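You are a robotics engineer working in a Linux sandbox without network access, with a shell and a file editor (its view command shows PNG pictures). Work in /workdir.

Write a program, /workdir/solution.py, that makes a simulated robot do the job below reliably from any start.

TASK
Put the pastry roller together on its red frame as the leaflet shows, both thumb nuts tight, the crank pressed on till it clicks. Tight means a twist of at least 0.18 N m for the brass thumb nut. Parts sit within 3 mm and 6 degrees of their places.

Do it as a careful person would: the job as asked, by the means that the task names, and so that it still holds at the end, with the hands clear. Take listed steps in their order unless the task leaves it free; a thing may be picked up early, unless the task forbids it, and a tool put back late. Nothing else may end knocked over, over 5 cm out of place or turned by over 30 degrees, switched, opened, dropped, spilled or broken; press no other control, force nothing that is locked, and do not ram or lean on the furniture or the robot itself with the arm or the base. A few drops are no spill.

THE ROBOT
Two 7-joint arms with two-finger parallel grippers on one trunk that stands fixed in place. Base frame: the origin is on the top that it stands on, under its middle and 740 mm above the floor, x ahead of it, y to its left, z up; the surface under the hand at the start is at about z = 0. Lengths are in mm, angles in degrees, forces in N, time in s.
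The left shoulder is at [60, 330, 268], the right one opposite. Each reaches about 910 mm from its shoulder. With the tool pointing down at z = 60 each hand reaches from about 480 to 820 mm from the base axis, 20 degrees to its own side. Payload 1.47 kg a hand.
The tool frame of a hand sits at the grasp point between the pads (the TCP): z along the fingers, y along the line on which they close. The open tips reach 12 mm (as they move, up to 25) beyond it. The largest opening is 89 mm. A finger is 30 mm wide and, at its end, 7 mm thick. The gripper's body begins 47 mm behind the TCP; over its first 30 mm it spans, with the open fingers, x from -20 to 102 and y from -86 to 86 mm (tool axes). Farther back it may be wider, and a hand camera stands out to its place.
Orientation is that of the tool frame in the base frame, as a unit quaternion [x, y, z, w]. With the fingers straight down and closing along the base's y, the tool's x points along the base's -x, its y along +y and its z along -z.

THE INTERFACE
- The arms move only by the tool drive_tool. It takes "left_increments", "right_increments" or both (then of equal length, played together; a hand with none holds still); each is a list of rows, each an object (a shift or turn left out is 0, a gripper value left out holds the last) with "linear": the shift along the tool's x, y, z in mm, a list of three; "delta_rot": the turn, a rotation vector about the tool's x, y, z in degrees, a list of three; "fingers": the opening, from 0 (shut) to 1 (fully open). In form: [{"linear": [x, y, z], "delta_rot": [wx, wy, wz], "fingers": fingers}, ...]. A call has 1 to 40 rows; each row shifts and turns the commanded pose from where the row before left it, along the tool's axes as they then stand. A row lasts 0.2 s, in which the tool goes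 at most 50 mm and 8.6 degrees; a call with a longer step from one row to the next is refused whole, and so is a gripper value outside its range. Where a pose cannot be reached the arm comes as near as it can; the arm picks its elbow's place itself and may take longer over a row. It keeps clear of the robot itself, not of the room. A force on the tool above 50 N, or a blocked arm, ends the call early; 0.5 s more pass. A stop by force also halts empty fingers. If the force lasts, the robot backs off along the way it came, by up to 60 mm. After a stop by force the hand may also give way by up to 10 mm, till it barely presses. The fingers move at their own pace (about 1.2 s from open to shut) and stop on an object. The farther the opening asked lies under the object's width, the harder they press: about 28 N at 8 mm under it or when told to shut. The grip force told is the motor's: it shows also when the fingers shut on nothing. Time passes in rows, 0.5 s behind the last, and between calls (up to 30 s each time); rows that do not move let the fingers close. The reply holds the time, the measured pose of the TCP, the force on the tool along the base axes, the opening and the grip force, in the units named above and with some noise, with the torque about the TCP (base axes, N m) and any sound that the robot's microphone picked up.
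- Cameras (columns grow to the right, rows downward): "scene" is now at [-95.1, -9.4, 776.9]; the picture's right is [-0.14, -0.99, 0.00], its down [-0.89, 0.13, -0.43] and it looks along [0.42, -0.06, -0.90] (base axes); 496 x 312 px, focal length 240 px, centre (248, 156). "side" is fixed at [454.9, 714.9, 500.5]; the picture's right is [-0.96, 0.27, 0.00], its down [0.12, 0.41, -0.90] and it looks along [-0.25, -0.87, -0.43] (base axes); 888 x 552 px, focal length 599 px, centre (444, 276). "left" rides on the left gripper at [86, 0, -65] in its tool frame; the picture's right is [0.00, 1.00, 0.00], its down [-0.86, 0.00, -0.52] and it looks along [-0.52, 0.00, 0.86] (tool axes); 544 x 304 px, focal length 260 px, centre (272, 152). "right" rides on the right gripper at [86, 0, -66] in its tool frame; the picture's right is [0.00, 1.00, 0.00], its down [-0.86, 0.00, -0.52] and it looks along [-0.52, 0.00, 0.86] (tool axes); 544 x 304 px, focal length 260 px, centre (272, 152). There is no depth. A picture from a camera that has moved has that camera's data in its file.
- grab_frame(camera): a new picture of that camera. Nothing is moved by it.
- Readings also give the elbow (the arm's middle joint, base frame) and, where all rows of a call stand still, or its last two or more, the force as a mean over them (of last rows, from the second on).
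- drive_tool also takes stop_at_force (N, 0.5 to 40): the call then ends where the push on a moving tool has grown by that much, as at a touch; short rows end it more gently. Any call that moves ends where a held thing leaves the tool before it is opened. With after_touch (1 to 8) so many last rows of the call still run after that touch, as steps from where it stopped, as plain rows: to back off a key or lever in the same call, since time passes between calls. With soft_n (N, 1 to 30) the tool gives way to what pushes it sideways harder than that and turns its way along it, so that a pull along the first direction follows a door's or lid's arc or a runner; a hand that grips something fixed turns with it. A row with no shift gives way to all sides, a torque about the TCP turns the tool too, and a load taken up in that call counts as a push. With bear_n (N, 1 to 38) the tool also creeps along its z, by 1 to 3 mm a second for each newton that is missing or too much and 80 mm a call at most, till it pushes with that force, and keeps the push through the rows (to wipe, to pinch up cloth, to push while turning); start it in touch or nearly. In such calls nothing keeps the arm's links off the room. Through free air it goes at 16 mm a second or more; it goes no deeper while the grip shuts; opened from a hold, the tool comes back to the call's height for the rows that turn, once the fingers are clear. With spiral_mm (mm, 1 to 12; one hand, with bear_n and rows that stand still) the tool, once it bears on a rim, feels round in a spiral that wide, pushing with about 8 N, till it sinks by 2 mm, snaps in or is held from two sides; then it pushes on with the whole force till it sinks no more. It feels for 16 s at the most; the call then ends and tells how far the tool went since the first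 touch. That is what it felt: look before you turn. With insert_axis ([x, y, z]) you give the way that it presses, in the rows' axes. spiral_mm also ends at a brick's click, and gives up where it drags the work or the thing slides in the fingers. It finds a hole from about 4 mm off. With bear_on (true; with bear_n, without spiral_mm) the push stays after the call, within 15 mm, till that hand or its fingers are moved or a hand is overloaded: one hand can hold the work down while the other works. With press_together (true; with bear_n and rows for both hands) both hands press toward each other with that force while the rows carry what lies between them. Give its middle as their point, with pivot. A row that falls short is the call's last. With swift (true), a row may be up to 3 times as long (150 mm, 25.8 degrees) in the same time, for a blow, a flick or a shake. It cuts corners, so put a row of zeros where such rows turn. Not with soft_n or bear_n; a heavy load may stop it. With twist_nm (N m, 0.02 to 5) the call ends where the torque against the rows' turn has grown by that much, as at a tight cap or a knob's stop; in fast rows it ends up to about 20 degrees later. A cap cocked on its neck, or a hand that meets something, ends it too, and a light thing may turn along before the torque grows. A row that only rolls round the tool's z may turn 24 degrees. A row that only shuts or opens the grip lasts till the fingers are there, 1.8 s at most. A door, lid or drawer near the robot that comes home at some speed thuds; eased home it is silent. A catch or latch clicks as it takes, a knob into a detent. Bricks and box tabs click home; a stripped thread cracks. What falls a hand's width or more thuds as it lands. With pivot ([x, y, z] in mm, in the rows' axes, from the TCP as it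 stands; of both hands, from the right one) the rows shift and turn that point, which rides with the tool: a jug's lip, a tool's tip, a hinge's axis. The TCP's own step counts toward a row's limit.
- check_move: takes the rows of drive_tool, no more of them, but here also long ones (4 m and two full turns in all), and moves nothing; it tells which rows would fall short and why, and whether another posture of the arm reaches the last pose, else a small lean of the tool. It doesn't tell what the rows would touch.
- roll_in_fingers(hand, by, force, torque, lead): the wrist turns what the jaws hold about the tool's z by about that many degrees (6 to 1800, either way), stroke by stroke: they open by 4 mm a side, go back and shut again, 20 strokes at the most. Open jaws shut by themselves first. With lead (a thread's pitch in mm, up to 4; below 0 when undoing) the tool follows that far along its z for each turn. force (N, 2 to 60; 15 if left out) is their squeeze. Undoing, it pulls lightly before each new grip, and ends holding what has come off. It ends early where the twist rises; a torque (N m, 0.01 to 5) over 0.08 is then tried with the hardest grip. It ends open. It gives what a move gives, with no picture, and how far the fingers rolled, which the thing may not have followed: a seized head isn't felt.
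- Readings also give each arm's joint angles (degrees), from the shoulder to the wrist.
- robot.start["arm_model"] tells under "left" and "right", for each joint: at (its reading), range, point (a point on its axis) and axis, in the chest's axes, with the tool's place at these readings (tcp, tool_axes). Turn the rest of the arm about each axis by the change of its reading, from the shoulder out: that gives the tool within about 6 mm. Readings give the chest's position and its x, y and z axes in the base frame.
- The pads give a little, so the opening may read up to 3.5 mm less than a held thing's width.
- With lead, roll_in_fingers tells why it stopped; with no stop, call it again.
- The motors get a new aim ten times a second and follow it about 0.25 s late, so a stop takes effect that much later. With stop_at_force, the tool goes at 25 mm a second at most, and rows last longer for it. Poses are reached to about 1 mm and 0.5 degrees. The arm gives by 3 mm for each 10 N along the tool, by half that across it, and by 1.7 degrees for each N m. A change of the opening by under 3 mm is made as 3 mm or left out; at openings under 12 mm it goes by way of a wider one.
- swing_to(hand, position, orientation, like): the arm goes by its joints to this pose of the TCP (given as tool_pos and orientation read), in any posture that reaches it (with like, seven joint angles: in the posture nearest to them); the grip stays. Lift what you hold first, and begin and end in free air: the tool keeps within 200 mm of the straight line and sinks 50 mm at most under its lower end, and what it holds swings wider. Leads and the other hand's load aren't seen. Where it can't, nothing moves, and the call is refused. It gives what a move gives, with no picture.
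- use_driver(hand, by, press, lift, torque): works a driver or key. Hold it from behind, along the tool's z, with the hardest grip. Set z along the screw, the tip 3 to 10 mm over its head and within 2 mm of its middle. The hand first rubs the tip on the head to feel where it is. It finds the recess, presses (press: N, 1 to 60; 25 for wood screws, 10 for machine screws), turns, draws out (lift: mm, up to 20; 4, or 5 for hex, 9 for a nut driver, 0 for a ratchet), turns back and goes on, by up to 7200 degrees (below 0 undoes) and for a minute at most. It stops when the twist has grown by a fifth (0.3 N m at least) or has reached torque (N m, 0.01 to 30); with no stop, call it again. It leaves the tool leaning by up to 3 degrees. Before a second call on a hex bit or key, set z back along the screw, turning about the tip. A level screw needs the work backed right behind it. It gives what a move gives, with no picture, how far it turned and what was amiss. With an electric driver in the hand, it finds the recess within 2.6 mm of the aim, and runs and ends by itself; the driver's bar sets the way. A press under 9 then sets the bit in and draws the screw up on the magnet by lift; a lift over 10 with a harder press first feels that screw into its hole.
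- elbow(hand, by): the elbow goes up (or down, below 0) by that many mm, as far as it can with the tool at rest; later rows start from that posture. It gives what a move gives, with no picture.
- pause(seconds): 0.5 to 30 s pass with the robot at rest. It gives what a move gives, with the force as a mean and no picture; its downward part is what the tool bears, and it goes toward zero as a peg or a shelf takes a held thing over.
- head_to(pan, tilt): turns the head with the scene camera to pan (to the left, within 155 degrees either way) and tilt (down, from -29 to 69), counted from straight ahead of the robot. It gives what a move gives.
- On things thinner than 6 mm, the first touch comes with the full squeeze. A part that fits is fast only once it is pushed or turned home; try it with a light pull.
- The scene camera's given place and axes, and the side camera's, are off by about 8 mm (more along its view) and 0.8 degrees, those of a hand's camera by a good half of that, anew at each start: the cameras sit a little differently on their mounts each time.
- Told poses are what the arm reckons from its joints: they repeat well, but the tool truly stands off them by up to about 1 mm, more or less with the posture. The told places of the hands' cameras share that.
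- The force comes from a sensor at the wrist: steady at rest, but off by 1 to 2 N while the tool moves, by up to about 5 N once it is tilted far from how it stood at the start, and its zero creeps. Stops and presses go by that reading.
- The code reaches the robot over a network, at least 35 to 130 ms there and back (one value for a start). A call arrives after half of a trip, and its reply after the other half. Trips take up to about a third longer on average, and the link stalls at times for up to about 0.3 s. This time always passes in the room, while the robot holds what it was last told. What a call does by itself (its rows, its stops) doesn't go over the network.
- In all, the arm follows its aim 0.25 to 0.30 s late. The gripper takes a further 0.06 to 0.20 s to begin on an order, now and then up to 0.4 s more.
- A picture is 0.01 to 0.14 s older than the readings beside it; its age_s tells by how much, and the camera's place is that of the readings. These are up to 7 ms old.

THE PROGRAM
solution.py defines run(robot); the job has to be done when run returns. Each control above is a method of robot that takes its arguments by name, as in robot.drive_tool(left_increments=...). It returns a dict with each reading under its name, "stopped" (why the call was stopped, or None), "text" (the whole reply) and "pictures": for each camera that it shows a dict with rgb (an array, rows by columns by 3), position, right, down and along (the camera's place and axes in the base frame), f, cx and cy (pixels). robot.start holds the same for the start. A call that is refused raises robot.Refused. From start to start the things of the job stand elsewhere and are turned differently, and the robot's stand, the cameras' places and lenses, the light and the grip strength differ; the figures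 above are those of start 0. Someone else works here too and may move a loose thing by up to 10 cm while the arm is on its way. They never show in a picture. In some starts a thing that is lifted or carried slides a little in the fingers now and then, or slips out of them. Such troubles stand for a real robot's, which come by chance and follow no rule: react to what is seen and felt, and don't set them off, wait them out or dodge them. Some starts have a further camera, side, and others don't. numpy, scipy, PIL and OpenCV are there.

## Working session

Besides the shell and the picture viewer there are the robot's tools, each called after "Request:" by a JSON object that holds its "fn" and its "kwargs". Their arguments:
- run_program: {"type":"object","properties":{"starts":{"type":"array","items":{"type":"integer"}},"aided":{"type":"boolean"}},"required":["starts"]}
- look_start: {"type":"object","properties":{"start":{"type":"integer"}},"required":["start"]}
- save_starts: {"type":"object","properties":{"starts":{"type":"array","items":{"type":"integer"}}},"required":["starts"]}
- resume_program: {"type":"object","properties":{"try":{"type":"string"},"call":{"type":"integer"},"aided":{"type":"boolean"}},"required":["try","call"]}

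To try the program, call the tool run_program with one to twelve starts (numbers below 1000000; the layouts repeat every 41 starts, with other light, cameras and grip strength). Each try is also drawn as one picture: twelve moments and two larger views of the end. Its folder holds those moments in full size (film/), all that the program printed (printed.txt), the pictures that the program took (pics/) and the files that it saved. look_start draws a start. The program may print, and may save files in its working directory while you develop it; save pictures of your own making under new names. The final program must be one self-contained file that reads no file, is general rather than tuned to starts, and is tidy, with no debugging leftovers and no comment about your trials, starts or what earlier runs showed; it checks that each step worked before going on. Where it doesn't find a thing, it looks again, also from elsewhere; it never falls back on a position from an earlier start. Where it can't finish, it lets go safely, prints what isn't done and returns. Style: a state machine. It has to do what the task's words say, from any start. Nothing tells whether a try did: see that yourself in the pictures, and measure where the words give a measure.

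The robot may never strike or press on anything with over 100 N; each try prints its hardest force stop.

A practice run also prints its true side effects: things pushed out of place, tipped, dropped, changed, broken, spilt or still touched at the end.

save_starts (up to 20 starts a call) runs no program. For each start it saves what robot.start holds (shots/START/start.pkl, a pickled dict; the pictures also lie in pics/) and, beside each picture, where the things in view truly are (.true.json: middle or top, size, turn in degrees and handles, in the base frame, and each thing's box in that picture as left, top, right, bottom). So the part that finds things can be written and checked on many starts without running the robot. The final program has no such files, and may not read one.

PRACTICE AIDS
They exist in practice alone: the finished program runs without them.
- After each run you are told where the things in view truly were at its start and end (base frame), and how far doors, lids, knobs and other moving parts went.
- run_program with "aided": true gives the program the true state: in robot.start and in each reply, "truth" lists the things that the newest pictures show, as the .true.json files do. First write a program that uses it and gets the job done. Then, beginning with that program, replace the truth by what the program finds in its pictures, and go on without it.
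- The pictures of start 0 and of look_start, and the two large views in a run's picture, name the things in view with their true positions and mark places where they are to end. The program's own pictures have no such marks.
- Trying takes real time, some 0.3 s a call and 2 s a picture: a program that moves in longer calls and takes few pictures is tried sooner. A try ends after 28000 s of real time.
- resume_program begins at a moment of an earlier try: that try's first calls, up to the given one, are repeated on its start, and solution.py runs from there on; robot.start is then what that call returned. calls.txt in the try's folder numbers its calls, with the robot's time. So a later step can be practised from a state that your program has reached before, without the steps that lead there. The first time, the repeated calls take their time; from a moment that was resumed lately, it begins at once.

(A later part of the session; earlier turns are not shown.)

```bash
cd /workdir && wc -l src/*.py && cat src/00_head.py src/10_pose.py src/20*.py
```

```text
   12 src/00_head.py
   71 src/10_pose.py
  173 src/20_solids.py
  164 src/30_things.py
  207 src/40_vision.py
  149 src/45_find.py
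  191 src/50_arm.py
  122 src/60_room.py
  238 src/70_plan.py
  491 src/80_job.py
 1818 total
"""Assembles the pastry roller on its red frame, step by step as its leaflet shows.

Lengths are in mm, angles in degrees and forces in N.  A pose is a 4 x 4 matrix.
"""
import functools
import itertools
import math

import cv2
import numpy as np
from scipy.spatial.transform import Rotation


# ---------------------------------------------------------------- poses

X, Y, Z = np.eye(3)


def pose(position=(0, 0, 0), turn=None):
    matrix = np.eye(4)
    matrix[:3, 3] = position
    if turn is not None:
        matrix[:3, :3] = turn
    return matrix


def shift(x=0.0, y=0.0, z=0.0):
    return pose((x, y, z))


def spin(vector):
    """The pose that turns by a rotation vector."""
    return pose(turn=cv2.Rodrigues(np.radians(np.asarray(vector, float)))[0])


def nudge(six):
    """The pose with the given three shifts and rotation vector."""
    return shift(*six[:3]) @ spin(six[3:])


def flat(x, y, z, yaw):
    return shift(x, y, z) @ spin(Z * yaw)


def inverse(matrix):
    return pose(-matrix[:3, :3].T @ matrix[:3, 3], matrix[:3, :3].T)


def carry(matrix, points):
    return np.asarray(points, float) @ matrix[:3, :3].T + matrix[:3, 3]


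def turn_of(matrix):
    return Rotation.from_matrix(matrix[:3, :3]).as_rotvec(degrees=True)


def heading_of(vectors):
    return np.degrees(np.arctan2(vectors[..., 1], vectors[..., 0]))


def yaw_of(matrix):  #dev
    return heading_of(matrix[:3, 0])  #dev


def raised(matrix, height):
    return shift(z=max(height - matrix[2, 3], 0.0)) @ matrix


def norm(vectors):
    return np.sqrt(np.einsum("...i,...i->...", vectors, vectors))


def largest(vectors):
    return np.maximum(np.maximum(vectors[..., 0], vectors[..., 1]), vectors[..., 2])


def unit(vectors):
    return vectors / np.maximum(norm(vectors), 1e-9)[..., None]


def first_of(option):
    return option[0]


# ---------------------------------------------------------------- solids
#
# Every solid tells its edges as seen from an eye (points, tangents, the way out of the solid
# or zero at an inner edge, and which of them face the eye), whether it hides points from
# that eye, and how far points are from it.

SKIN = 0.35


def along(length, step):
    count = max(1, round(length / step))
    return (np.arange(count) + 0.5) / count


def circle(centre, axis, radius, step):
    first = unit(np.cross(axis, X if abs(axis[0]) < 0.9 else Y))
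    second = np.cross(axis, first)
    angle = 2 * np.pi * along(max(2 * np.pi * radius, 10 * step), step)[:, None]
    out = np.cos(angle) * first + np.sin(angle) * second
    return centre + radius * out, np.cross(axis, out), out


class Box:
    def __init__(self, xs, ys, zs, rounded=0.0):
        self.low, self.high = np.array([xs, ys, zs], float).T
        self.rounded = rounded
        self.sampled = {}

    def sample(self, step):
        axes, rows = np.eye(3), []
        middle, half = (self.low + self.high) / 2, (self.high - self.low) / 2
        for k, one, two in itertools.product(range(3), (-1, 1), (-1, 1)):
            first, second = one * axes[k - 1], two * axes[k - 2]
            for t in along(2 * half[k], step):
                point = middle + half * (first + second + (2 * t - 1) * axes[k])
                rows.append((point, axes[k], first, second))
        return np.array(rows).transpose(1, 0, 2)

    def edges(self, eye, step):
        if step not in self.sampled:
            self.sampled[step] = self.sample(step)
        points, tangents, first, second = self.sampled[step]
        ray = eye - points
        sees_first, sees_second = np.sum(ray * first, 1) > 0, np.sum(ray * second, 1) > 0
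        outline = sees_first != sees_second
        out = unit(np.cross(tangents, ray))
        out *= (np.sign(np.sum(out * (first + second), 1)) * outline)[:, None]
        if self.rounded:
            return points + self.rounded * (out - first - second), tangents, out, outline
        return points, tangents, out, sees_first | sees_second

    def hides(self, points, eye):
        ray, skin = eye - points + 1e-9, SKIN + 0.3 * self.rounded
        one, two = (self.low + skin - points) / ray, (self.high - skin - points) / ray
        enter, leave = largest(np.minimum(one, two)), -largest(-np.maximum(one, two))
        return (leave > np.maximum(enter, 0)) & (enter < 1)

    def distance(self, points):
        beyond = np.maximum(self.low - points, points - self.high)
        return norm(np.maximum(beyond, 0)) + np.minimum(largest(beyond), 0)

    def hull(self):
        return np.array(list(itertools.product(*zip(self.low, self.high))))


class Rod:
    def __init__(self, start, end, radius):
        self.start, self.end, self.radius = np.array(start, float), np.array(end, float), radius
        self.length = norm(self.end - self.start)
        self.axis = (self.end - self.start) / self.length

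    def edges(self, eye, step):
        pieces = []
        for centre, face in ((self.start, -self.axis), (self.end, self.axis)):
            points, tangents, radial = circle(centre, self.axis, self.radius, step)
            ray = eye - points
            sees_face, sees_side = ray @ face > 0, np.sum(ray * radial, 1) > 0
            out = unit(np.cross(tangents, ray))
            out *= (np.sign(np.sum(out * (radial + face), 1)) * (sees_face != sees_side))[:, None]
            pieces.append((points, tangents, out, sees_face | sees_side))
        toward = eye - self.start
        toward = toward - (toward @ self.axis) * self.axis
        cosine = min(1.0, self.radius / max(norm(toward), 1e-9))
        line = self.start + along(self.length, step)[:, None] * (self.end - self.start)
        ones = np.ones((len(line), 1))
        for side in (-1, 1):
            out = cosine * unit(toward) + side * math.sqrt(1 - cosine ** 2) * np.cross(self.axis, unit(toward))
            pieces.append((line + self.radius * out, ones * self.axis, ones * out, ones[:, 0] * cosine < 1))
        return [np.concatenate(column) for column in zip(*pieces)]

    def hides(self, points, eye):
        offset, ray = points - self.start, eye - points
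        height, climb = offset @ self.axis, ray @ self.axis + 1e-9
        offset, ray = offset - height[:, None] * self.axis, ray - climb[:, None] * self.axis
        a, b = np.sum(ray * ray, 1) + 1e-12, np.sum(offset * ray, 1)
        spread = b * b - a * (np.sum(offset * offset, 1) - (self.radius - SKIN) ** 2)
        root = np.sqrt(np.maximum(spread, 0))
        one, two = (SKIN - height) / climb, (self.length - SKIN - height) / climb
        enter = np.maximum((-b - root) / a, np.minimum(one, two))
        leave = np.minimum((-b + root) / a, np.maximum(one, two))
        return (spread > 0) & (leave > np.maximum(enter, 0)) & (enter < 1)

    def distance(self, points):
        offset = points - self.start
        height = offset @ self.axis
        beside = norm(offset - height[..., None] * self.axis) - self.radius
        beyond = np.maximum(-height, height - self.length)
        return np.hypot(np.maximum(beside, 0), np.maximum(beyond, 0)) + np.minimum(np.maximum(beside, beyond), 0)

    def hull(self):
        return np.concatenate([circle(centre, self.axis, self.radius, self.radius / 2.5)[0]
                               for centre in (self.start, self.end)])


class Bore:
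    """The rim of a hole in a face that looks along the axis."""

    def __init__(self, centre, axis, radius):
        self.centre, self.axis, self.radius = np.array(centre, float), np.array(axis, float), radius

    def edges(self, eye, step):
        points, tangents, _ = circle(self.centre, self.axis, self.radius, step * 0.7)
        return points, tangents, 0 * points, unit(eye - points) @ self.axis > 0.2


def upright(x, y, zs, radius):
    return Rod((x, y, zs[0]), (x, y, zs[1]), radius)


def lying(x, ys, z, radius):
    return Rod((x, ys[0], z), (x, ys[1], z), radius)


class Shape:
    """A rigid thing made of solids."""

    def __init__(self, solids, bores=()):
        self.solids, self.bores = list(solids), list(bores)
        hulls = [solid.hull() for solid in self.solids]
        self.hull, self.splits = np.concatenate(hulls), np.cumsum([len(hull) for hull in hulls])[:-1]
        self.middle = (self.hull.min(0) + self.hull.max(0)) / 2
        self.corners = np.array(list(itertools.product(*zip(self.hull.min(0), self.middle, self.hull.max(0)))))

    def hides(self, points, eye):
        return np.any([solid.hides(points, eye) for solid in self.solids], 0)

    def distance(self, points):
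        return np.min([solid.distance(points) for solid in self.solids], 0)

    def cloud(self, step):
        """Points that lie a step apart on the solids' surfaces."""
        clouds = []
        for solid in self.solids:
            hull = solid.hull()
            lines = [np.linspace(low, high, 1 + math.ceil((high - low) / step))
                     for low, high in zip(hull.min(0), hull.max(0))]
            points = np.stack(np.meshgrid(*lines), -1).reshape(-1, 3)
            clouds += [points[np.abs(solid.distance(points) + 0.4 * step) < 0.6 * step], hull]
        return np.concatenate(clouds)

    def edges(self, eye, step):
        """Points, tangents and outward directions of all edges, and which of them show."""
        pieces = [piece.edges(eye, step) for piece in self.solids + self.bores]
        points, tangents, out, shows = [np.concatenate(column) for column in zip(*pieces)]
        owner = np.concatenate([np.full(len(piece[0]), k) for k, piece in enumerate(pieces)])
        shows &= ~self.hides(points, eye)
        for k, solid in enumerate(self.solids):
            shows &= (owner == k) | (owner >= len(self.solids)) | (solid.distance(points) > SKIN)
        beside = points + out
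        out[self.hides(beside + 300 * unit(beside - eye), eye)] = 0
        return points, tangents, out, shows
```

```bash
cd /workdir && cat src/30_things.py
```

```text
# ---------------------------------------------------------------- the things of the job
#
# A part's own axes are the frame's when it is in place: the rollers lie along y, the crank is
# on the side of -y, the chute on the side of -x and z is up.

SIDE_Y, POST_X, POST_RADIUS = 70.0, 20.0, 4.0
DECK_Z, SHORT_POST_Z, STUD_Z = 55.0, 146.0, 162.0
PEG_X, PEG_Y, PEG_SHOULDER_Z, PEG_Z = -56.0, 40.0, 92.5, 99.0
BLOCK_HEIGHT, SPACER_HEIGHT, BRIDGE_HEIGHT, NUT_HEIGHT = 30.0, 9.0, 24.0, 18.0
NOTCH_Z, SHAFT_RADIUS, ROLLER_RADIUS = 20.3, 4.5, 18.0
STUB_ROOT_Y, STUB_END_Y, CRANK_THROW = -90.0, -100.0, 52.0


def pin(x, y, low, high, radius):
    return [upright(x, y, (low, high - 1.2), radius), upright(x, y, (high - 2.2, high), radius - 1.2)]


def post_height(x, y):
    return STUD_Z if x * y < 0 else SHORT_POST_Z


def link(y, height):
    """The two bosses that slide over a pair of posts, and their holes."""
    return ([upright(x, y, (0, height), 7.9) for x in (-POST_X, POST_X)],
            [Bore((x, y, height), Z, 4.4) for x in (-POST_X, POST_X)])


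def frame_shapes():
    body = [Box((-74.8, 44.8), (-99.8, 99.8), (0.3, 7), 0.5), Box((-65.5, 33.3), (-81.5, 81.5), (4, DECK_Z - 1), 2)]
    pins = []
    for side in (-1, 1):
        for x in (-POST_X, POST_X):
            pins += pin(x, side * SIDE_Y, DECK_Z - 3, post_height(x, side), POST_RADIUS - 0.1)
        pins += [upright(PEG_X, side * PEG_Y, (DECK_Z - 3, PEG_SHOULDER_Z), 5.9)]
        pins += pin(PEG_X, side * PEG_Y, PEG_SHOULDER_Z - 3, PEG_Z, 3)
    return Shape(body), Shape(pins)


def block_shape():
    bosses, holes = link(0, BLOCK_HEIGHT)
    web = [Box((-20, 20), (-7, 7), (0, NOTCH_Z))]
    web += [Box(xs, (-7, 7), (0, BLOCK_HEIGHT)) for xs in ((-20, -5.5), (5.5, 20))]
    return Shape(bosses + web, holes)


def spacer_shape():
    bosses, holes = link(0, SPACER_HEIGHT)
    return Shape(bosses + [Box((-20, 20), (-7, 7), (0, SPACER_HEIGHT))], holes)


def bridge_shape():
    solids, holes = [Box((-10.6, 10.6), (-SIDE_Y, SIDE_Y), (16, BRIDGE_HEIGHT - 0.2))], []
    for y in (-SIDE_Y, SIDE_Y):
        bosses, bores = link(y, BRIDGE_HEIGHT)
        solids += bosses + [Box((-20, 20), (y - 7, y + 7), (0, BRIDGE_HEIGHT))]
        holes += bores
    return Shape(solids, holes)


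def roller_shape(driven):
    solids = [lying(0, (-60.2, 60.2), 0, ROLLER_RADIUS),
              lying(0, (STUB_ROOT_Y if driven else -81, 81), 0, SHAFT_RADIUS)]
    return Shape(solids + [lying(0, (STUB_END_Y, STUB_ROOT_Y + 1), 0, 3)] * driven)


def chute_shape():
    walls = [Box((-27, 27), ys, (0, 18)) for ys in ((-56, -52.5), (52.5, 56))]
    return Shape([Box((-27, 27), (-56, 56), (0, 4))] + walls, [Bore((0, y, 4), Z, 3.5) for y in (-PEG_Y, PEG_Y)])


def nut_shape():
    return Shape([upright(0, 0, (0, 7), 8), upright(0, 0, (6.3, NUT_HEIGHT - 0.7), 12.8)],
                 [Bore((0, 0, NUT_HEIGHT), Z, 4)])


def crank_shape():
    return Shape([lying(0, (-18, 0), 0, 9.8), Box((0, 58), (-18, -12), (-5.5, 5.5)),
                  lying(CRANK_THROW, (-52, -18), 0, 9.8), lying(CRANK_THROW, (-56, -51), 0, 7)],
                 [Bore((0, 0, 0), Y, 3.6)])


def tip_reach(opening):
    """How far the finger tips stand beyond the TCP."""
    return math.sqrt(59.0 ** 2 - (opening / 2 - 7.5) ** 2) - 34.0


def finger_solids(opening):
    gap, tip = opening / 2, tip_reach(opening)
    steps = ((7.5, 0, 17), (11.5, 17, 38), (17, 38, 50), (30, 50, 58), (58 - 0.37 * gap, 58, 110))
    return [Box((-15, 15), sorted((side * gap, side * (gap + thickness))), (tip - back, tip - front))
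            for side in (-1, 1) for thickness, front, back in steps]


@functools.cache
def hand_shape(opening):
    """The gripper with its camera, and the room that they sweep as they back off."""
    return Shape(finger_solids(opening) + [
        Box((-21, 21), (-50, 50), (-77, -47)), Box((-38, 38), (-53, 53), (-160, -77)),
        Box((-62, -35), (-19, 19), (-200, -77)), Box((68, 104), (-17, 17), (-200, -48)),
        Box((30, 80), (-9, 9), (-200, -70)), upright(0, 0, (-290, -160), 46)])


REVERSED = spin(Z * 180)


class Kind:
    """A kind of thing.

    It is told by its marks: a colour for all of it, or colours with the pieces that have them.  Its
    rests are the ways it can lie on a top, the right way up first.  Its twins are the turns after
    which it looks the same.  A pinch is a point in it and the line on which the jaws close there.
    """

    def __init__(self, name, shape, marks, pinches=(), toppled=(), twins=(REVERSED,), inner=0.2):
        self.name, self.shape, self.pinches = name, shape, pinches
        self.marks = [(marks, shape)] if isinstance(marks, str) else marks
        self.size = np.ptp(shape.hull, axis=0).max()
        self.inner, self.cloud = inner, shape.cloud(4.0 if pinches else 6.0)
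        turned = [np.eye(4)] + [spin(vector) for vector in toppled]
        self.rests = [self.grounded(turn) for turn in turned]
        self.twins = [np.eye(4), *twins]

    def skin(self):
        return self.shape.cloud(0.9)

    def gap(self, one, two):
        """How far apart two places are, where twins count as the same."""
        corners = self.shape.corners
        return min(norm(carry(one, corners) - carry(two @ twin, corners)).max() for twin in self.twins)

    def lowest(self, place):
        return carry(place, self.shape.hull)[:, 2].min()

    def grounded(self, place):
        return shift(z=-self.lowest(place)) @ place


FRAME_BODY, FRAME_PINS = frame_shapes()
WOODEN_MARKS = [("pale", Shape([lying(0, (-90, -61), 0, 3.5), lying(0, (61, 81), 0, 3.5)])),
                ("pale", Shape([lying(0, (STUB_END_Y + 1, -84), 0, 3.5)])),
                ("wood", Shape(roller_shape(True).solids[:1]))]
ROLLED = (spin(Y * 11), spin(Y * -11))
FLIPPED = shift(z=SPACER_HEIGHT) @ spin(X * 180)
ROUND_BARREL = [((0, y, 0), X) for y in (0, -12, 12)]
ACROSS_AND_ALONG = (Y, X)

FRAME = Kind("frame", Shape(FRAME_BODY.solids + FRAME_PINS.solids), [("red", FRAME_BODY)], twins=())
BLOCK = Kind("bearing block", block_shape(), "dark", [((0, 0, 15), axis) for axis in ACROSS_AND_ALONG],
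             toppled=(X * 90, X * 180))
SPACER = Kind("spacer", spacer_shape(), "blue", [((0, 0, 4.5), axis) for axis in ACROSS_AND_ALONG],
              toppled=(X * 90,), twins=(REVERSED, FLIPPED, FLIPPED @ REVERSED))
DRIVE_ROLLER = Kind("wooden roller", roller_shape(True), WOODEN_MARKS, ROUND_BARREL, twins=ROLLED)
TOP_ROLLER = Kind("white roller", roller_shape(False), "pale", ROUND_BARREL,
                  twins=[REVERSED, *ROLLED, *(REVERSED @ twin for twin in ROLLED)])
BRIDGE = Kind("bridge", bridge_shape(), "pale", [((0, 0, 20), X), ((-16, SIDE_Y, 12), Y)],
              toppled=(Y * 90, Y * 180))
NUT = Kind("thumb nut", nut_shape(), "gold", [((0, 0, 12), Y)], toppled=(Y * 90, Y * 180),
           twins=[spin(Z * angle) for angle in range(30, 360, 30)], inner=0.5)
CHUTE = Kind("chute", chute_shape(), "pale", [((0, 54.25, 12), Y), ((-16, 54.25, 12), Y), ((0, 0, 2), X)],
             toppled=(Y * 90, X * 90, Y * 180))
CRANK = Kind("crank", crank_shape(), [("red", Shape(crank_shape().solids[2:]))],
             [((26, -15, 0), Y), ((CRANK_THROW, -37, 0), X)], toppled=(X * 180,), twins=())
```

```bash
cd /workdir && cat src/40_vision.py src/45_find.py
```

```text
# ---------------------------------------------------------------- pictures

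CAMERA_IN_TOOL = pose((86.3, 0, -66), np.array([[0, 1, 0], [-0.8566, 0, -0.516], [-0.516, 0, 0.8566]]).T)
MOUNT_SLACK = np.array([3.0, 3.0, 6.0, 0.6, 0.6, 0.6])
HEADING_STEP = 15


class Camera:
    """What is learnt about a hand camera: how it truly sits, and how the wooden top looks in it."""

    def __init__(self):
        self.error = np.zeros(6)
        self.calibrated = False
        self.wood = None


def grown(mask, pixels):
    size = 2 * abs(pixels) + 1
    change = cv2.dilate if pixels > 0 else cv2.erode
    return change(mask.astype(np.uint8), cv2.getStructuringElement(cv2.MORPH_ELLIPSE, (size, size))) > 0


def sample(image, pixels):
    pixels = pixels.astype(np.float32)
    return cv2.remap(image, pixels[..., 0], pixels[..., 1], cv2.INTER_LINEAR, borderMode=cv2.BORDER_REPLICATE)


class View:
    """One picture of a hand camera."""

    def __init__(self, picture, camera, tool, opening):
        self.focal, self.centre = picture["f"], np.array([picture["cx"], picture["cy"]]) - 0.5
        self.rgb = np.asarray(picture["rgb"])
        self.size = self.rgb.shape[:2]
        self.camera, self.tool, self.opening = camera, tool, opening
        self.load = []

    @property
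    def eye(self):
        return self.tool @ CAMERA_IN_TOOL @ nudge(self.camera.error)

    def project(self, points):
        local = carry(inverse(self.eye), points)
        return local[..., :2] / np.maximum(local[..., 2:], 12.0) * self.focal + self.centre

    def ground(self, pixels, height):
        """Where the rays of pixels meet a level plane."""
        eye = self.eye
        rays = (np.asarray(pixels, float) - self.centre) / self.focal @ eye[:3, :2].T + eye[:3, 2]
        return eye[:3, 3] + rays * (height - eye[2, 3]) / np.minimum(rays[..., 2:], -0.05)

    def within(self, pixels, rim=2):
        return np.all((pixels >= rim) & (pixels <= np.array(self.size[::-1]) - 1 - rim), -1)

    def paint(self, shape, place):
        """The mask of the pixels that a shape covers."""
        mask = np.zeros(self.size, np.uint8)
        corners = np.round(np.clip(self.project(carry(place, shape.hull)), -9000, 9000) * 8).astype(np.int32)
        for outline in np.split(corners, shape.splits):
            cv2.fillConvexPoly(mask, cv2.convexHull(outline), 1, shift=3)
        return mask > 0

    def roots(self):
        return np.sqrt(self.rgb.astype(np.float32) + 6)

    def tones(self):
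        """Lightness, warmth and greenness of every pixel, counted from those of the wood."""
        red, green, blue = np.log(cv2.GaussianBlur(self.rgb.astype(np.float32), (0, 0), 0.7) + 8).transpose(2, 0, 1)
        tones = np.stack([(red + green) / 2, red - blue, green - (red + blue) / 2], 2)
        some = tones[::4, ::4]
        if self.camera.wood is None:
            ahead = self.ground(np.mgrid[:self.size[0]:4, :self.size[1]:4][::-1].transpose(1, 2, 0), 0)[..., 0]
            self.camera.wood = np.median(some[(ahead > 100) & (ahead < 430) & (some[..., 1] > 0.15)], 0)
        wooden = np.all(np.abs(some - self.camera.wood) < (0.8, 0.17, 0.06), 2)
        return tones - (np.median(some[wooden], 0) if wooden.mean() > 0.04 else self.camera.wood).astype(np.float32)

    def colours(self):
        """Masks of the pixels of each colour."""
        light, warm, green = self.tones.transpose(2, 0, 1)
        red, blue = (green < -0.22) & (warm > -0.25), warm < -0.92
        dark = ((light < -0.3) & (warm < -0.2) & (light + 2 * warm < -1.05) | (light + warm < -0.95)) & ~blue & ~red
        pale = (warm < -0.27) & (light > -0.75) & ~blue & ~red
        gold = (green > 0.11) & (warm > -0.3) | (light > 0.36) & (green > 0.0) & (warm < -0.12)
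        wood = ~(red | blue | dark | pale | gold) & (warm < 0.45)
        glare = (light > 0.36) & grown(gold, 7)
        return {"red": red, "blue": blue, "dark": dark, "pale": pale, "gold": gold | glare, "wood": wood}

    def edge_distances(self):
        """For each heading on the table, how many pixels it is to the nearest edge that runs that way."""
        smooth = cv2.GaussianBlur(self.roots, (0, 0), 0.9)
        vivid = 2 * smooth - smooth.mean(2, keepdims=True)
        slopes = np.stack([cv2.Sobel(vivid, cv2.CV_32F, *order) for order in ((1, 0), (0, 1))], 3)
        slopes = np.take_along_axis(slopes, norm(slopes).argmax(2)[..., None, None], 2)[:, :, 0]
        across, down = (100 * slopes).astype(np.int16).transpose(2, 0, 1).copy()
        rows, columns = np.nonzero(cv2.Canny(across, down, 130, 230, L2gradient=True))
        pixels, tangents = np.column_stack([columns, rows]), unit(slopes[rows, columns, ::-1] * (-1, 1))
        headings = heading_of(self.ground(pixels + tangents, 0) - self.ground(pixels, 0))
        distances = []
        for heading in range(0, 180, HEADING_STEP):
            elsewhere = np.ones(self.size, np.uint8)
            elsewhere[rows, columns] = np.abs((headings - heading + 90) % 180 - 90) > 20
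            distances.append(cv2.distanceTransform(elsewhere, cv2.DIST_L2, 3))
        return np.array(distances)

    def fingers(self, margin):
        """The mask of the hand's own fingers, with a margin in pixels."""
        return grown(self.paint(Shape(finger_solids(self.opening)), self.tool), margin)

    def seek_edges(self, pixels, normals, reach, colour=None):
        """How far along its normal the nearest strong edge lies from each pixel, and its contrast.

        With a colour, only the borders of that colour count as edges.
        """
        image = self.roots if colour is None else np.dstack([self.colours[colour].astype(np.float32) * 2] * 3)
        steps = np.arange(-reach - 1, reach + 1.01, 0.5)
        line, aside = pixels[:, None] + steps[:, None] * normals[:, None], normals[:, None, ::-1] * (-1, 1)
        profile = sum(sample(image, line + side * aside) for side in (-1, 0, 1)) / 3
        change, steps = profile[:, 2:] - profile[:, :-2], steps[1:-1]
        grey = change.mean(2, keepdims=True)
        contrast = np.sqrt(grey[..., 0] ** 2 + 4 * np.mean((change - grey) ** 2, 2)).astype(float)
        peaks = (contrast[:, 1:-1] >= contrast[:, 2:]) & (contrast[:, 1:-1] > contrast[:, :-2])
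        merit = peaks * contrast[:, 1:-1] * np.exp(-0.5 * (steps[1:-1] / (0.6 * reach)) ** 2)
        rows, best = np.arange(len(pixels)), merit.argmax(1) + 1
        before, peak, after = (contrast[rows, best + k] for k in (-1, 0, 1))
        fine = np.clip(0.25 * (before - after) / np.minimum(before - 2 * peak + after, -1e-6), -0.5, 0.5)
        return steps[best] + fine, np.where(merit.max(1) > 0, peak, 0.0)


# ---------------------------------------------------------------- fitting shapes to pictures

class Edges:
    """The edges of a shape that show in a view, and the edges of the picture that lie next to them."""

    def __init__(self, shape, place, view, blocked, others, reach, colour):
        eye = view.eye
        distance = norm(carry(place, shape.middle) - eye[:3, 3])
        step = 2.0 ** np.clip(round(math.log2(3.0 * distance / view.focal)), 0, 2)
        points, tangents, out, shows = shape.edges(carry(inverse(place), eye[:3, 3]), step)
        points, tangents, self.outline = carry(place, points), tangents @ place[:3, :3].T, norm(out) > 0
        pixels = view.project(points)
        self.expected = np.sum(shows & self.outline)
        shows &= (self.outline | (colour is None)) & view.within(pixels, 3) & (carry(inverse(eye), points)[:, 2] > 30)
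        shows[shows] = ~blocked[tuple(np.round(pixels[shows]).astype(int).T[::-1])]
        for other, at in [*others, *view.load]:
            shows[shows] = ~other.hides(carry(inverse(at), points[shows]), carry(inverse(at), eye[:3, 3]))
        self.points, self.pixels, self.outline = points[shows], pixels[shows], self.outline[shows]
        self.normals = unit(view.project(self.points + 0.1 * tangents[shows]) - self.pixels)[:, ::-1] * (-1, 1)
        self.local = carry(inverse(eye), self.points)
        rate = view.focal / self.local[:, 2:]
        depthward = -np.sum(self.normals * self.local[:, :2], 1, keepdims=True) / self.local[:, 2:]
        self.slope = rate * np.hstack([self.normals, depthward])
        self.offsets, self.contrast = (view.seek_edges(self.pixels, self.normals, reach, colour) if shows.any()
                                       else np.zeros((2, 0)))
        self.view = view

    def by_pose(self, pivot):
        """How the edges move in the picture as the shape is nudged about a pivot."""
        slope = self.slope @ (inverse(pivot) @ self.view.eye)[:3, :3].T
        return np.hstack([slope, np.radians(np.cross(carry(inverse(pivot), self.points), slope))])

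    def by_mount(self):
        return -np.hstack([self.slope, np.radians(np.cross(self.local, self.slope))])


class Fit:
    """Moves a shape till its edges lie on those of the pictures.

    The slack tells how far it may be shifted along and turned about the pivot's axes.  The
    others are shapes that may hide it.  The given cameras' mounts are fitted too.
    """

    def __init__(self, shape, guess, views, slack, pivot=None, others=(), reaches=(4, 2.5, 1.5, 1.5), cameras=(),
                 margin=2, colour=None):
        pivot = shift(*carry(guess, shape.middle)) if pivot is None else pivot
        slack = np.concatenate([np.maximum(slack, 1e-4)] + [MOUNT_SLACK] * len(cameras))
        state = np.concatenate([np.zeros(6)] + [camera.error for camera in cameras])
        masks = [view.fingers(margin if view.camera.calibrated else 14) for view in views]
        self.place = guess
        for reach in reaches:
            self.edges = [Edges(shape, self.place, view, mask, others, reach, colour)
                          for view, mask in zip(views, masks)]
            slopes = np.vstack([np.hstack([edges.by_pose(pivot @ shift(*state[:3]))]
                                          + [edges.by_mount() * (edges.view.camera is camera) for camera in cameras])
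                                for edges in self.edges])
            offsets, contrast, outline = (np.concatenate([getattr(edges, name) for edges in self.edges])
                                          for name in ("offsets", "contrast", "outline"))
            trust = np.clip((contrast - 0.15) / 0.6, 0, 1) * np.where(outline, 1.0, 0.5) / 0.8 ** 2
            change = np.zeros(len(state))
            for _ in range(8):
                weighted = slopes.T * (trust / (1 + ((offsets - slopes @ change) / (0.3 * reach)) ** 2))
                change = np.linalg.solve(weighted @ slopes + np.diag(slack ** -2.0),
                                         weighted @ offsets - state / slack ** 2)
            state += change
            self.place = pivot @ nudge(state[:6]) @ inverse(pivot) @ guess
            for k, camera in enumerate(cameras):
                camera.error = state[6 * k + 6:6 * k + 12].copy()
        met = np.clip((contrast - 0.15) / 0.3, 0, 1) * np.exp(-((offsets - slopes @ change) / 0.9) ** 4)
        self.moved = state[:6]
        self.seen = outline.sum() / max(sum(edges.expected for edges in self.edges), 1)
        self.support = met[outline].sum() / (outline.sum() + 2)
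        self.detail = met[~outline].sum() / ((~outline).sum() + 2)


# ---------------------------------------------------------------- finding things

ON_TOP = np.array([8.0, 8.0, 0.3, 0.0, 0.0, 12.0])


class Stencil:
    """A thing in one of its rests as seen from above, for a quick search through a picture.

    It has points on the level edges, with their headings, and points of each colour.  They are
    counted from an anchor, which has the first colour.
    """

    def __init__(self, kind, rest):
        self.colour, mark = kind.marks[0]
        anchor = carry(rest, mark.solids[0].hull().mean(0))
        self.height, self.place, self.pitch = anchor[2], shift(*-anchor) @ rest, kind.size ** 0.75 / 8
        points, tangents, _, shows = kind.shape.edges(carry(inverse(self.place), 2000 * Z), 2.0)
        points, tangents = carry(self.place, points), tangents @ rest[:3, :3].T
        level = shows & (np.abs(tangents[:, 2]) < 0.6)
        points, tangents = points[level], tangents[level]
        rarity = np.cumsum(np.sum(np.abs(tangents @ tangents.T) > 0.7, 1) ** -0.6)
        chosen = np.searchsorted(rarity, along(72, 1) * rarity[-1])
        self.points, self.headings = points[chosen], heading_of(tangents[chosen])
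        self.marks = [(colour, carry(self.place, np.random.default_rng(0).choice(mark.cloud(4.0), 24)))
                      for colour, mark in kind.marks]

    def spots(self, view, coloured, level, wanted):
        """Where the anchor may be, judging by the colour."""
        points = view.ground(np.argwhere(coloured)[:, ::-1], level + self.height)
        cells = np.round(points[norm(points - view.eye[:3, 3]) < 600] / self.pitch) @ (1, 1j, 0)
        spots = np.outer(np.unique(cells), (1, -1j, 0)).real * self.pitch + (level + self.height) * Z
        return spots[wanted(spots)]

    def guesses(self, view, level, wanted):
        """Places at which the stencil suits the picture, each with a score."""
        clear = ~view.fingers(3 if view.camera.calibrated else 14)
        distances = np.pad(np.where(clear, view.edge_distances, 99), ((0, 0), (1, 1), (1, 1)), constant_values=99)
        coloured = {colour: np.pad(grown(view.colours[colour], round(self.pitch / 2)) & clear, 1)
                    for colour, _ in self.marks}
        spots, found = self.spots(view, grown(view.colours[self.colour], 1) & clear, level, wanted), []
        to_eye = inverse(view.eye)
        local = carry(to_eye, spots).astype(np.float32)

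        def pixels(origins, offsets):
            x, y, depth = origins.T[..., None] + (to_eye[:3, :3] @ offsets.T).astype(np.float32)[:, None]
            scale = view.focal / np.maximum(depth, 12)
            return tuple(np.clip(side * scale + centre + 1.5, 0, size + 1).astype(np.int32)
                         for side, centre, size in zip((y, x), view.centre[::-1].tolist(), view.size))

        for yaw in 360 * along(2 * np.pi * norm(self.points).max(), 1.7 * self.pitch):
            filled = np.min([coloured[colour][pixels(local, carry(spin(Z * yaw), points))].mean(1)
                             for colour, points in self.marks], 0)
            some = np.flatnonzero(filled > 0.4)
            ways = np.round((self.headings + yaw) / HEADING_STEP).astype(int) % len(distances)
            misses = distances[(ways, *pixels(local[some], carry(spin(Z * yaw), self.points)))]
            leeway = 1 + 0.8 * self.pitch * view.focal / local[some, 2:]
            scores = np.maximum(1 - (misses / leeway) ** 2, 0).mean(1) * np.minimum(filled[some] + 0.3, 1)
            found += [(scores[k], flat(*spots[some[k]], yaw) @ self.place)
                      for k in np.argsort(-scores)[:12] if scores[k] > 0.3]
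        return found


@functools.cache
def stencil(kind, rest):
    return Stencil(kind, kind.rests[rest])


def guesses(view, kind, rests, level, wanted):
    """The most likely places of a kind of thing in one view."""
    kept = []
    for rest in rests:
        spots = []
        for score, place in sorted(stencil(kind, rest).guesses(view, level, wanted), key=lambda guess: -guess[0]):
            spot = carry(place, kind.shape.middle)
            close = [other for at, other in spots if norm(spot - at) < 0.4 * kind.size]
            if len(close) < 3 and len(spots) < 12 and all(kind.gap(place, other) > kind.size / 8 for other in close):
                spots.append((spot, place))
        kept += [place for _, place in spots]
    return kept


class Sighting:
    """A thing fitted to views from a guess, and how well they bear it out."""

    def __init__(self, kind, guess, views, slack=ON_TOP, others=(), **options):
        self.kind = kind
        self.fit = Fit(kind.shape, guess, views, slack, others=others, **options)
        self.place = self.fit.place
        self.spot = carry(self.place, kind.shape.middle)
        inside, beside = np.zeros((len(kind.marks), 2)), np.zeros(2)
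        for view in views:
            clear, whole = ~view.fingers(3), view.paint(kind.shape, self.place)
            for other, at in others:
                if norm(carry(at, other.middle) - view.eye[:3, 3]) < norm(self.spot - view.eye[:3, 3]):
                    clear &= ~view.paint(other, at)
            cores = [grown(view.paint(mark, self.place), -1) & clear for _, mark in kind.marks]
            inside += [(view.colours[colour][core].sum(), core.sum()) for (colour, _), core in zip(kind.marks, cores)]
            if cores[0].any():
                rim = grown(whole, 5) & ~grown(whole, 2) & clear
                unlike = norm((view.tones[rim] - np.median(view.tones[cores[0]], 0)) / (0.3, 0.2, 0.1)) > 1
                beside += np.maximum(view.colours["wood"][rim], 0.65 * unlike).sum(), rim.sum()
        self.filled, self.apart = np.min((inside[:, 0] + 1) / (inside[:, 1] + 2)), (beside[0] + 3) / (beside[1] + 3)
        coloured = min(1.0, self.filled / 0.45)
        edges = (1 - kind.inner) * self.fit.support + kind.inner * self.fit.detail
        self.likeness = edges * (0.7 + 0.3 * coloured)
        self.merit = edges * coloured * min(1.0, self.apart / 0.75)
        self.proof = self.merit * min(1.0, self.fit.seen / 0.85)


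def showing(views, shape, place):
    """The views that hold most of a shape."""
    return [view for view in views if view.within(view.project(carry(place, shape.corners))).mean() > 0.5]


def overlap(one, two):
    """Whether two things, each with a kind and a place, claim the same piece of the top."""
    first, second = ({*map(tuple, carry(thing.place, thing.kind.cloud)[:, :2] // 5)} for thing in (one, two))
    return len(first & second) > 0.2 * min(len(first), len(second))


def search(kind, views, rests, level=0.0, wanted=lambda spots: spots[:, 0] > -100, others=()):
    """Sightings of a kind of thing at different spots, the best first."""
    first = [Sighting(kind, guess, [view], others=others, reaches=(6, 4, 2.5, 1.5))
             for view in views for guess in guesses(view, kind, rests, level, wanted)]
    kept = []
    for sighting in sorted(first, key=lambda found: -found.proof):
        if sighting.proof > 0.3 and sum(norm(sighting.spot - other.spot) < 30 for other in kept) < 3:
            kept.append(sighting)
    found = []
    for sighting in kept:
        fitting = [view for view in showing(views, kind.shape, sighting.place) if view.camera.calibrated]
        found.append(Sighting(kind, sighting.place, fitting, others=others) if fitting else sighting)
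    found.sort(key=lambda sighting: -sighting.merit)
    return [one for k, one in enumerate(found) if not any(overlap(one, two) for two in found[:k])]


def calibrate(rough, views):
    """Fits the frame and the cameras' mounts together; gives the frame's sighting."""
    cameras = [camera for camera in {view.camera for view in views} if sum(view.camera is camera for view in views) > 1]
    slack, rough = (30, 30, 0, 0, 0, 8), shift(z=-rough[2, 3]) @ rough
    body = Fit(FRAME_BODY, rough, views, slack, reaches=(24, 16, 10, 6, 4, 3), cameras=cameras, colour="red").place
    both_ways = [body @ shift(*FRAME_BODY.middle) @ spin(Z * yaw) @ shift(*-FRAME_BODY.middle) for yaw in (0, 180)]
    pins = [Fit(FRAME_PINS, place, views, (1, 1, 1, 0, 0, 0.3), reaches=(3, 2, 1.5)) for place in both_ways]
    place = both_ways[np.argmax([fit.support for fit in pins])]
    for camera in cameras:
        camera.calibrated = True
    return Sighting(FRAME, place, views, slack, reaches=(4, 2.5, 1.5, 1.5, 1.5), cameras=cameras, margin=4)
```

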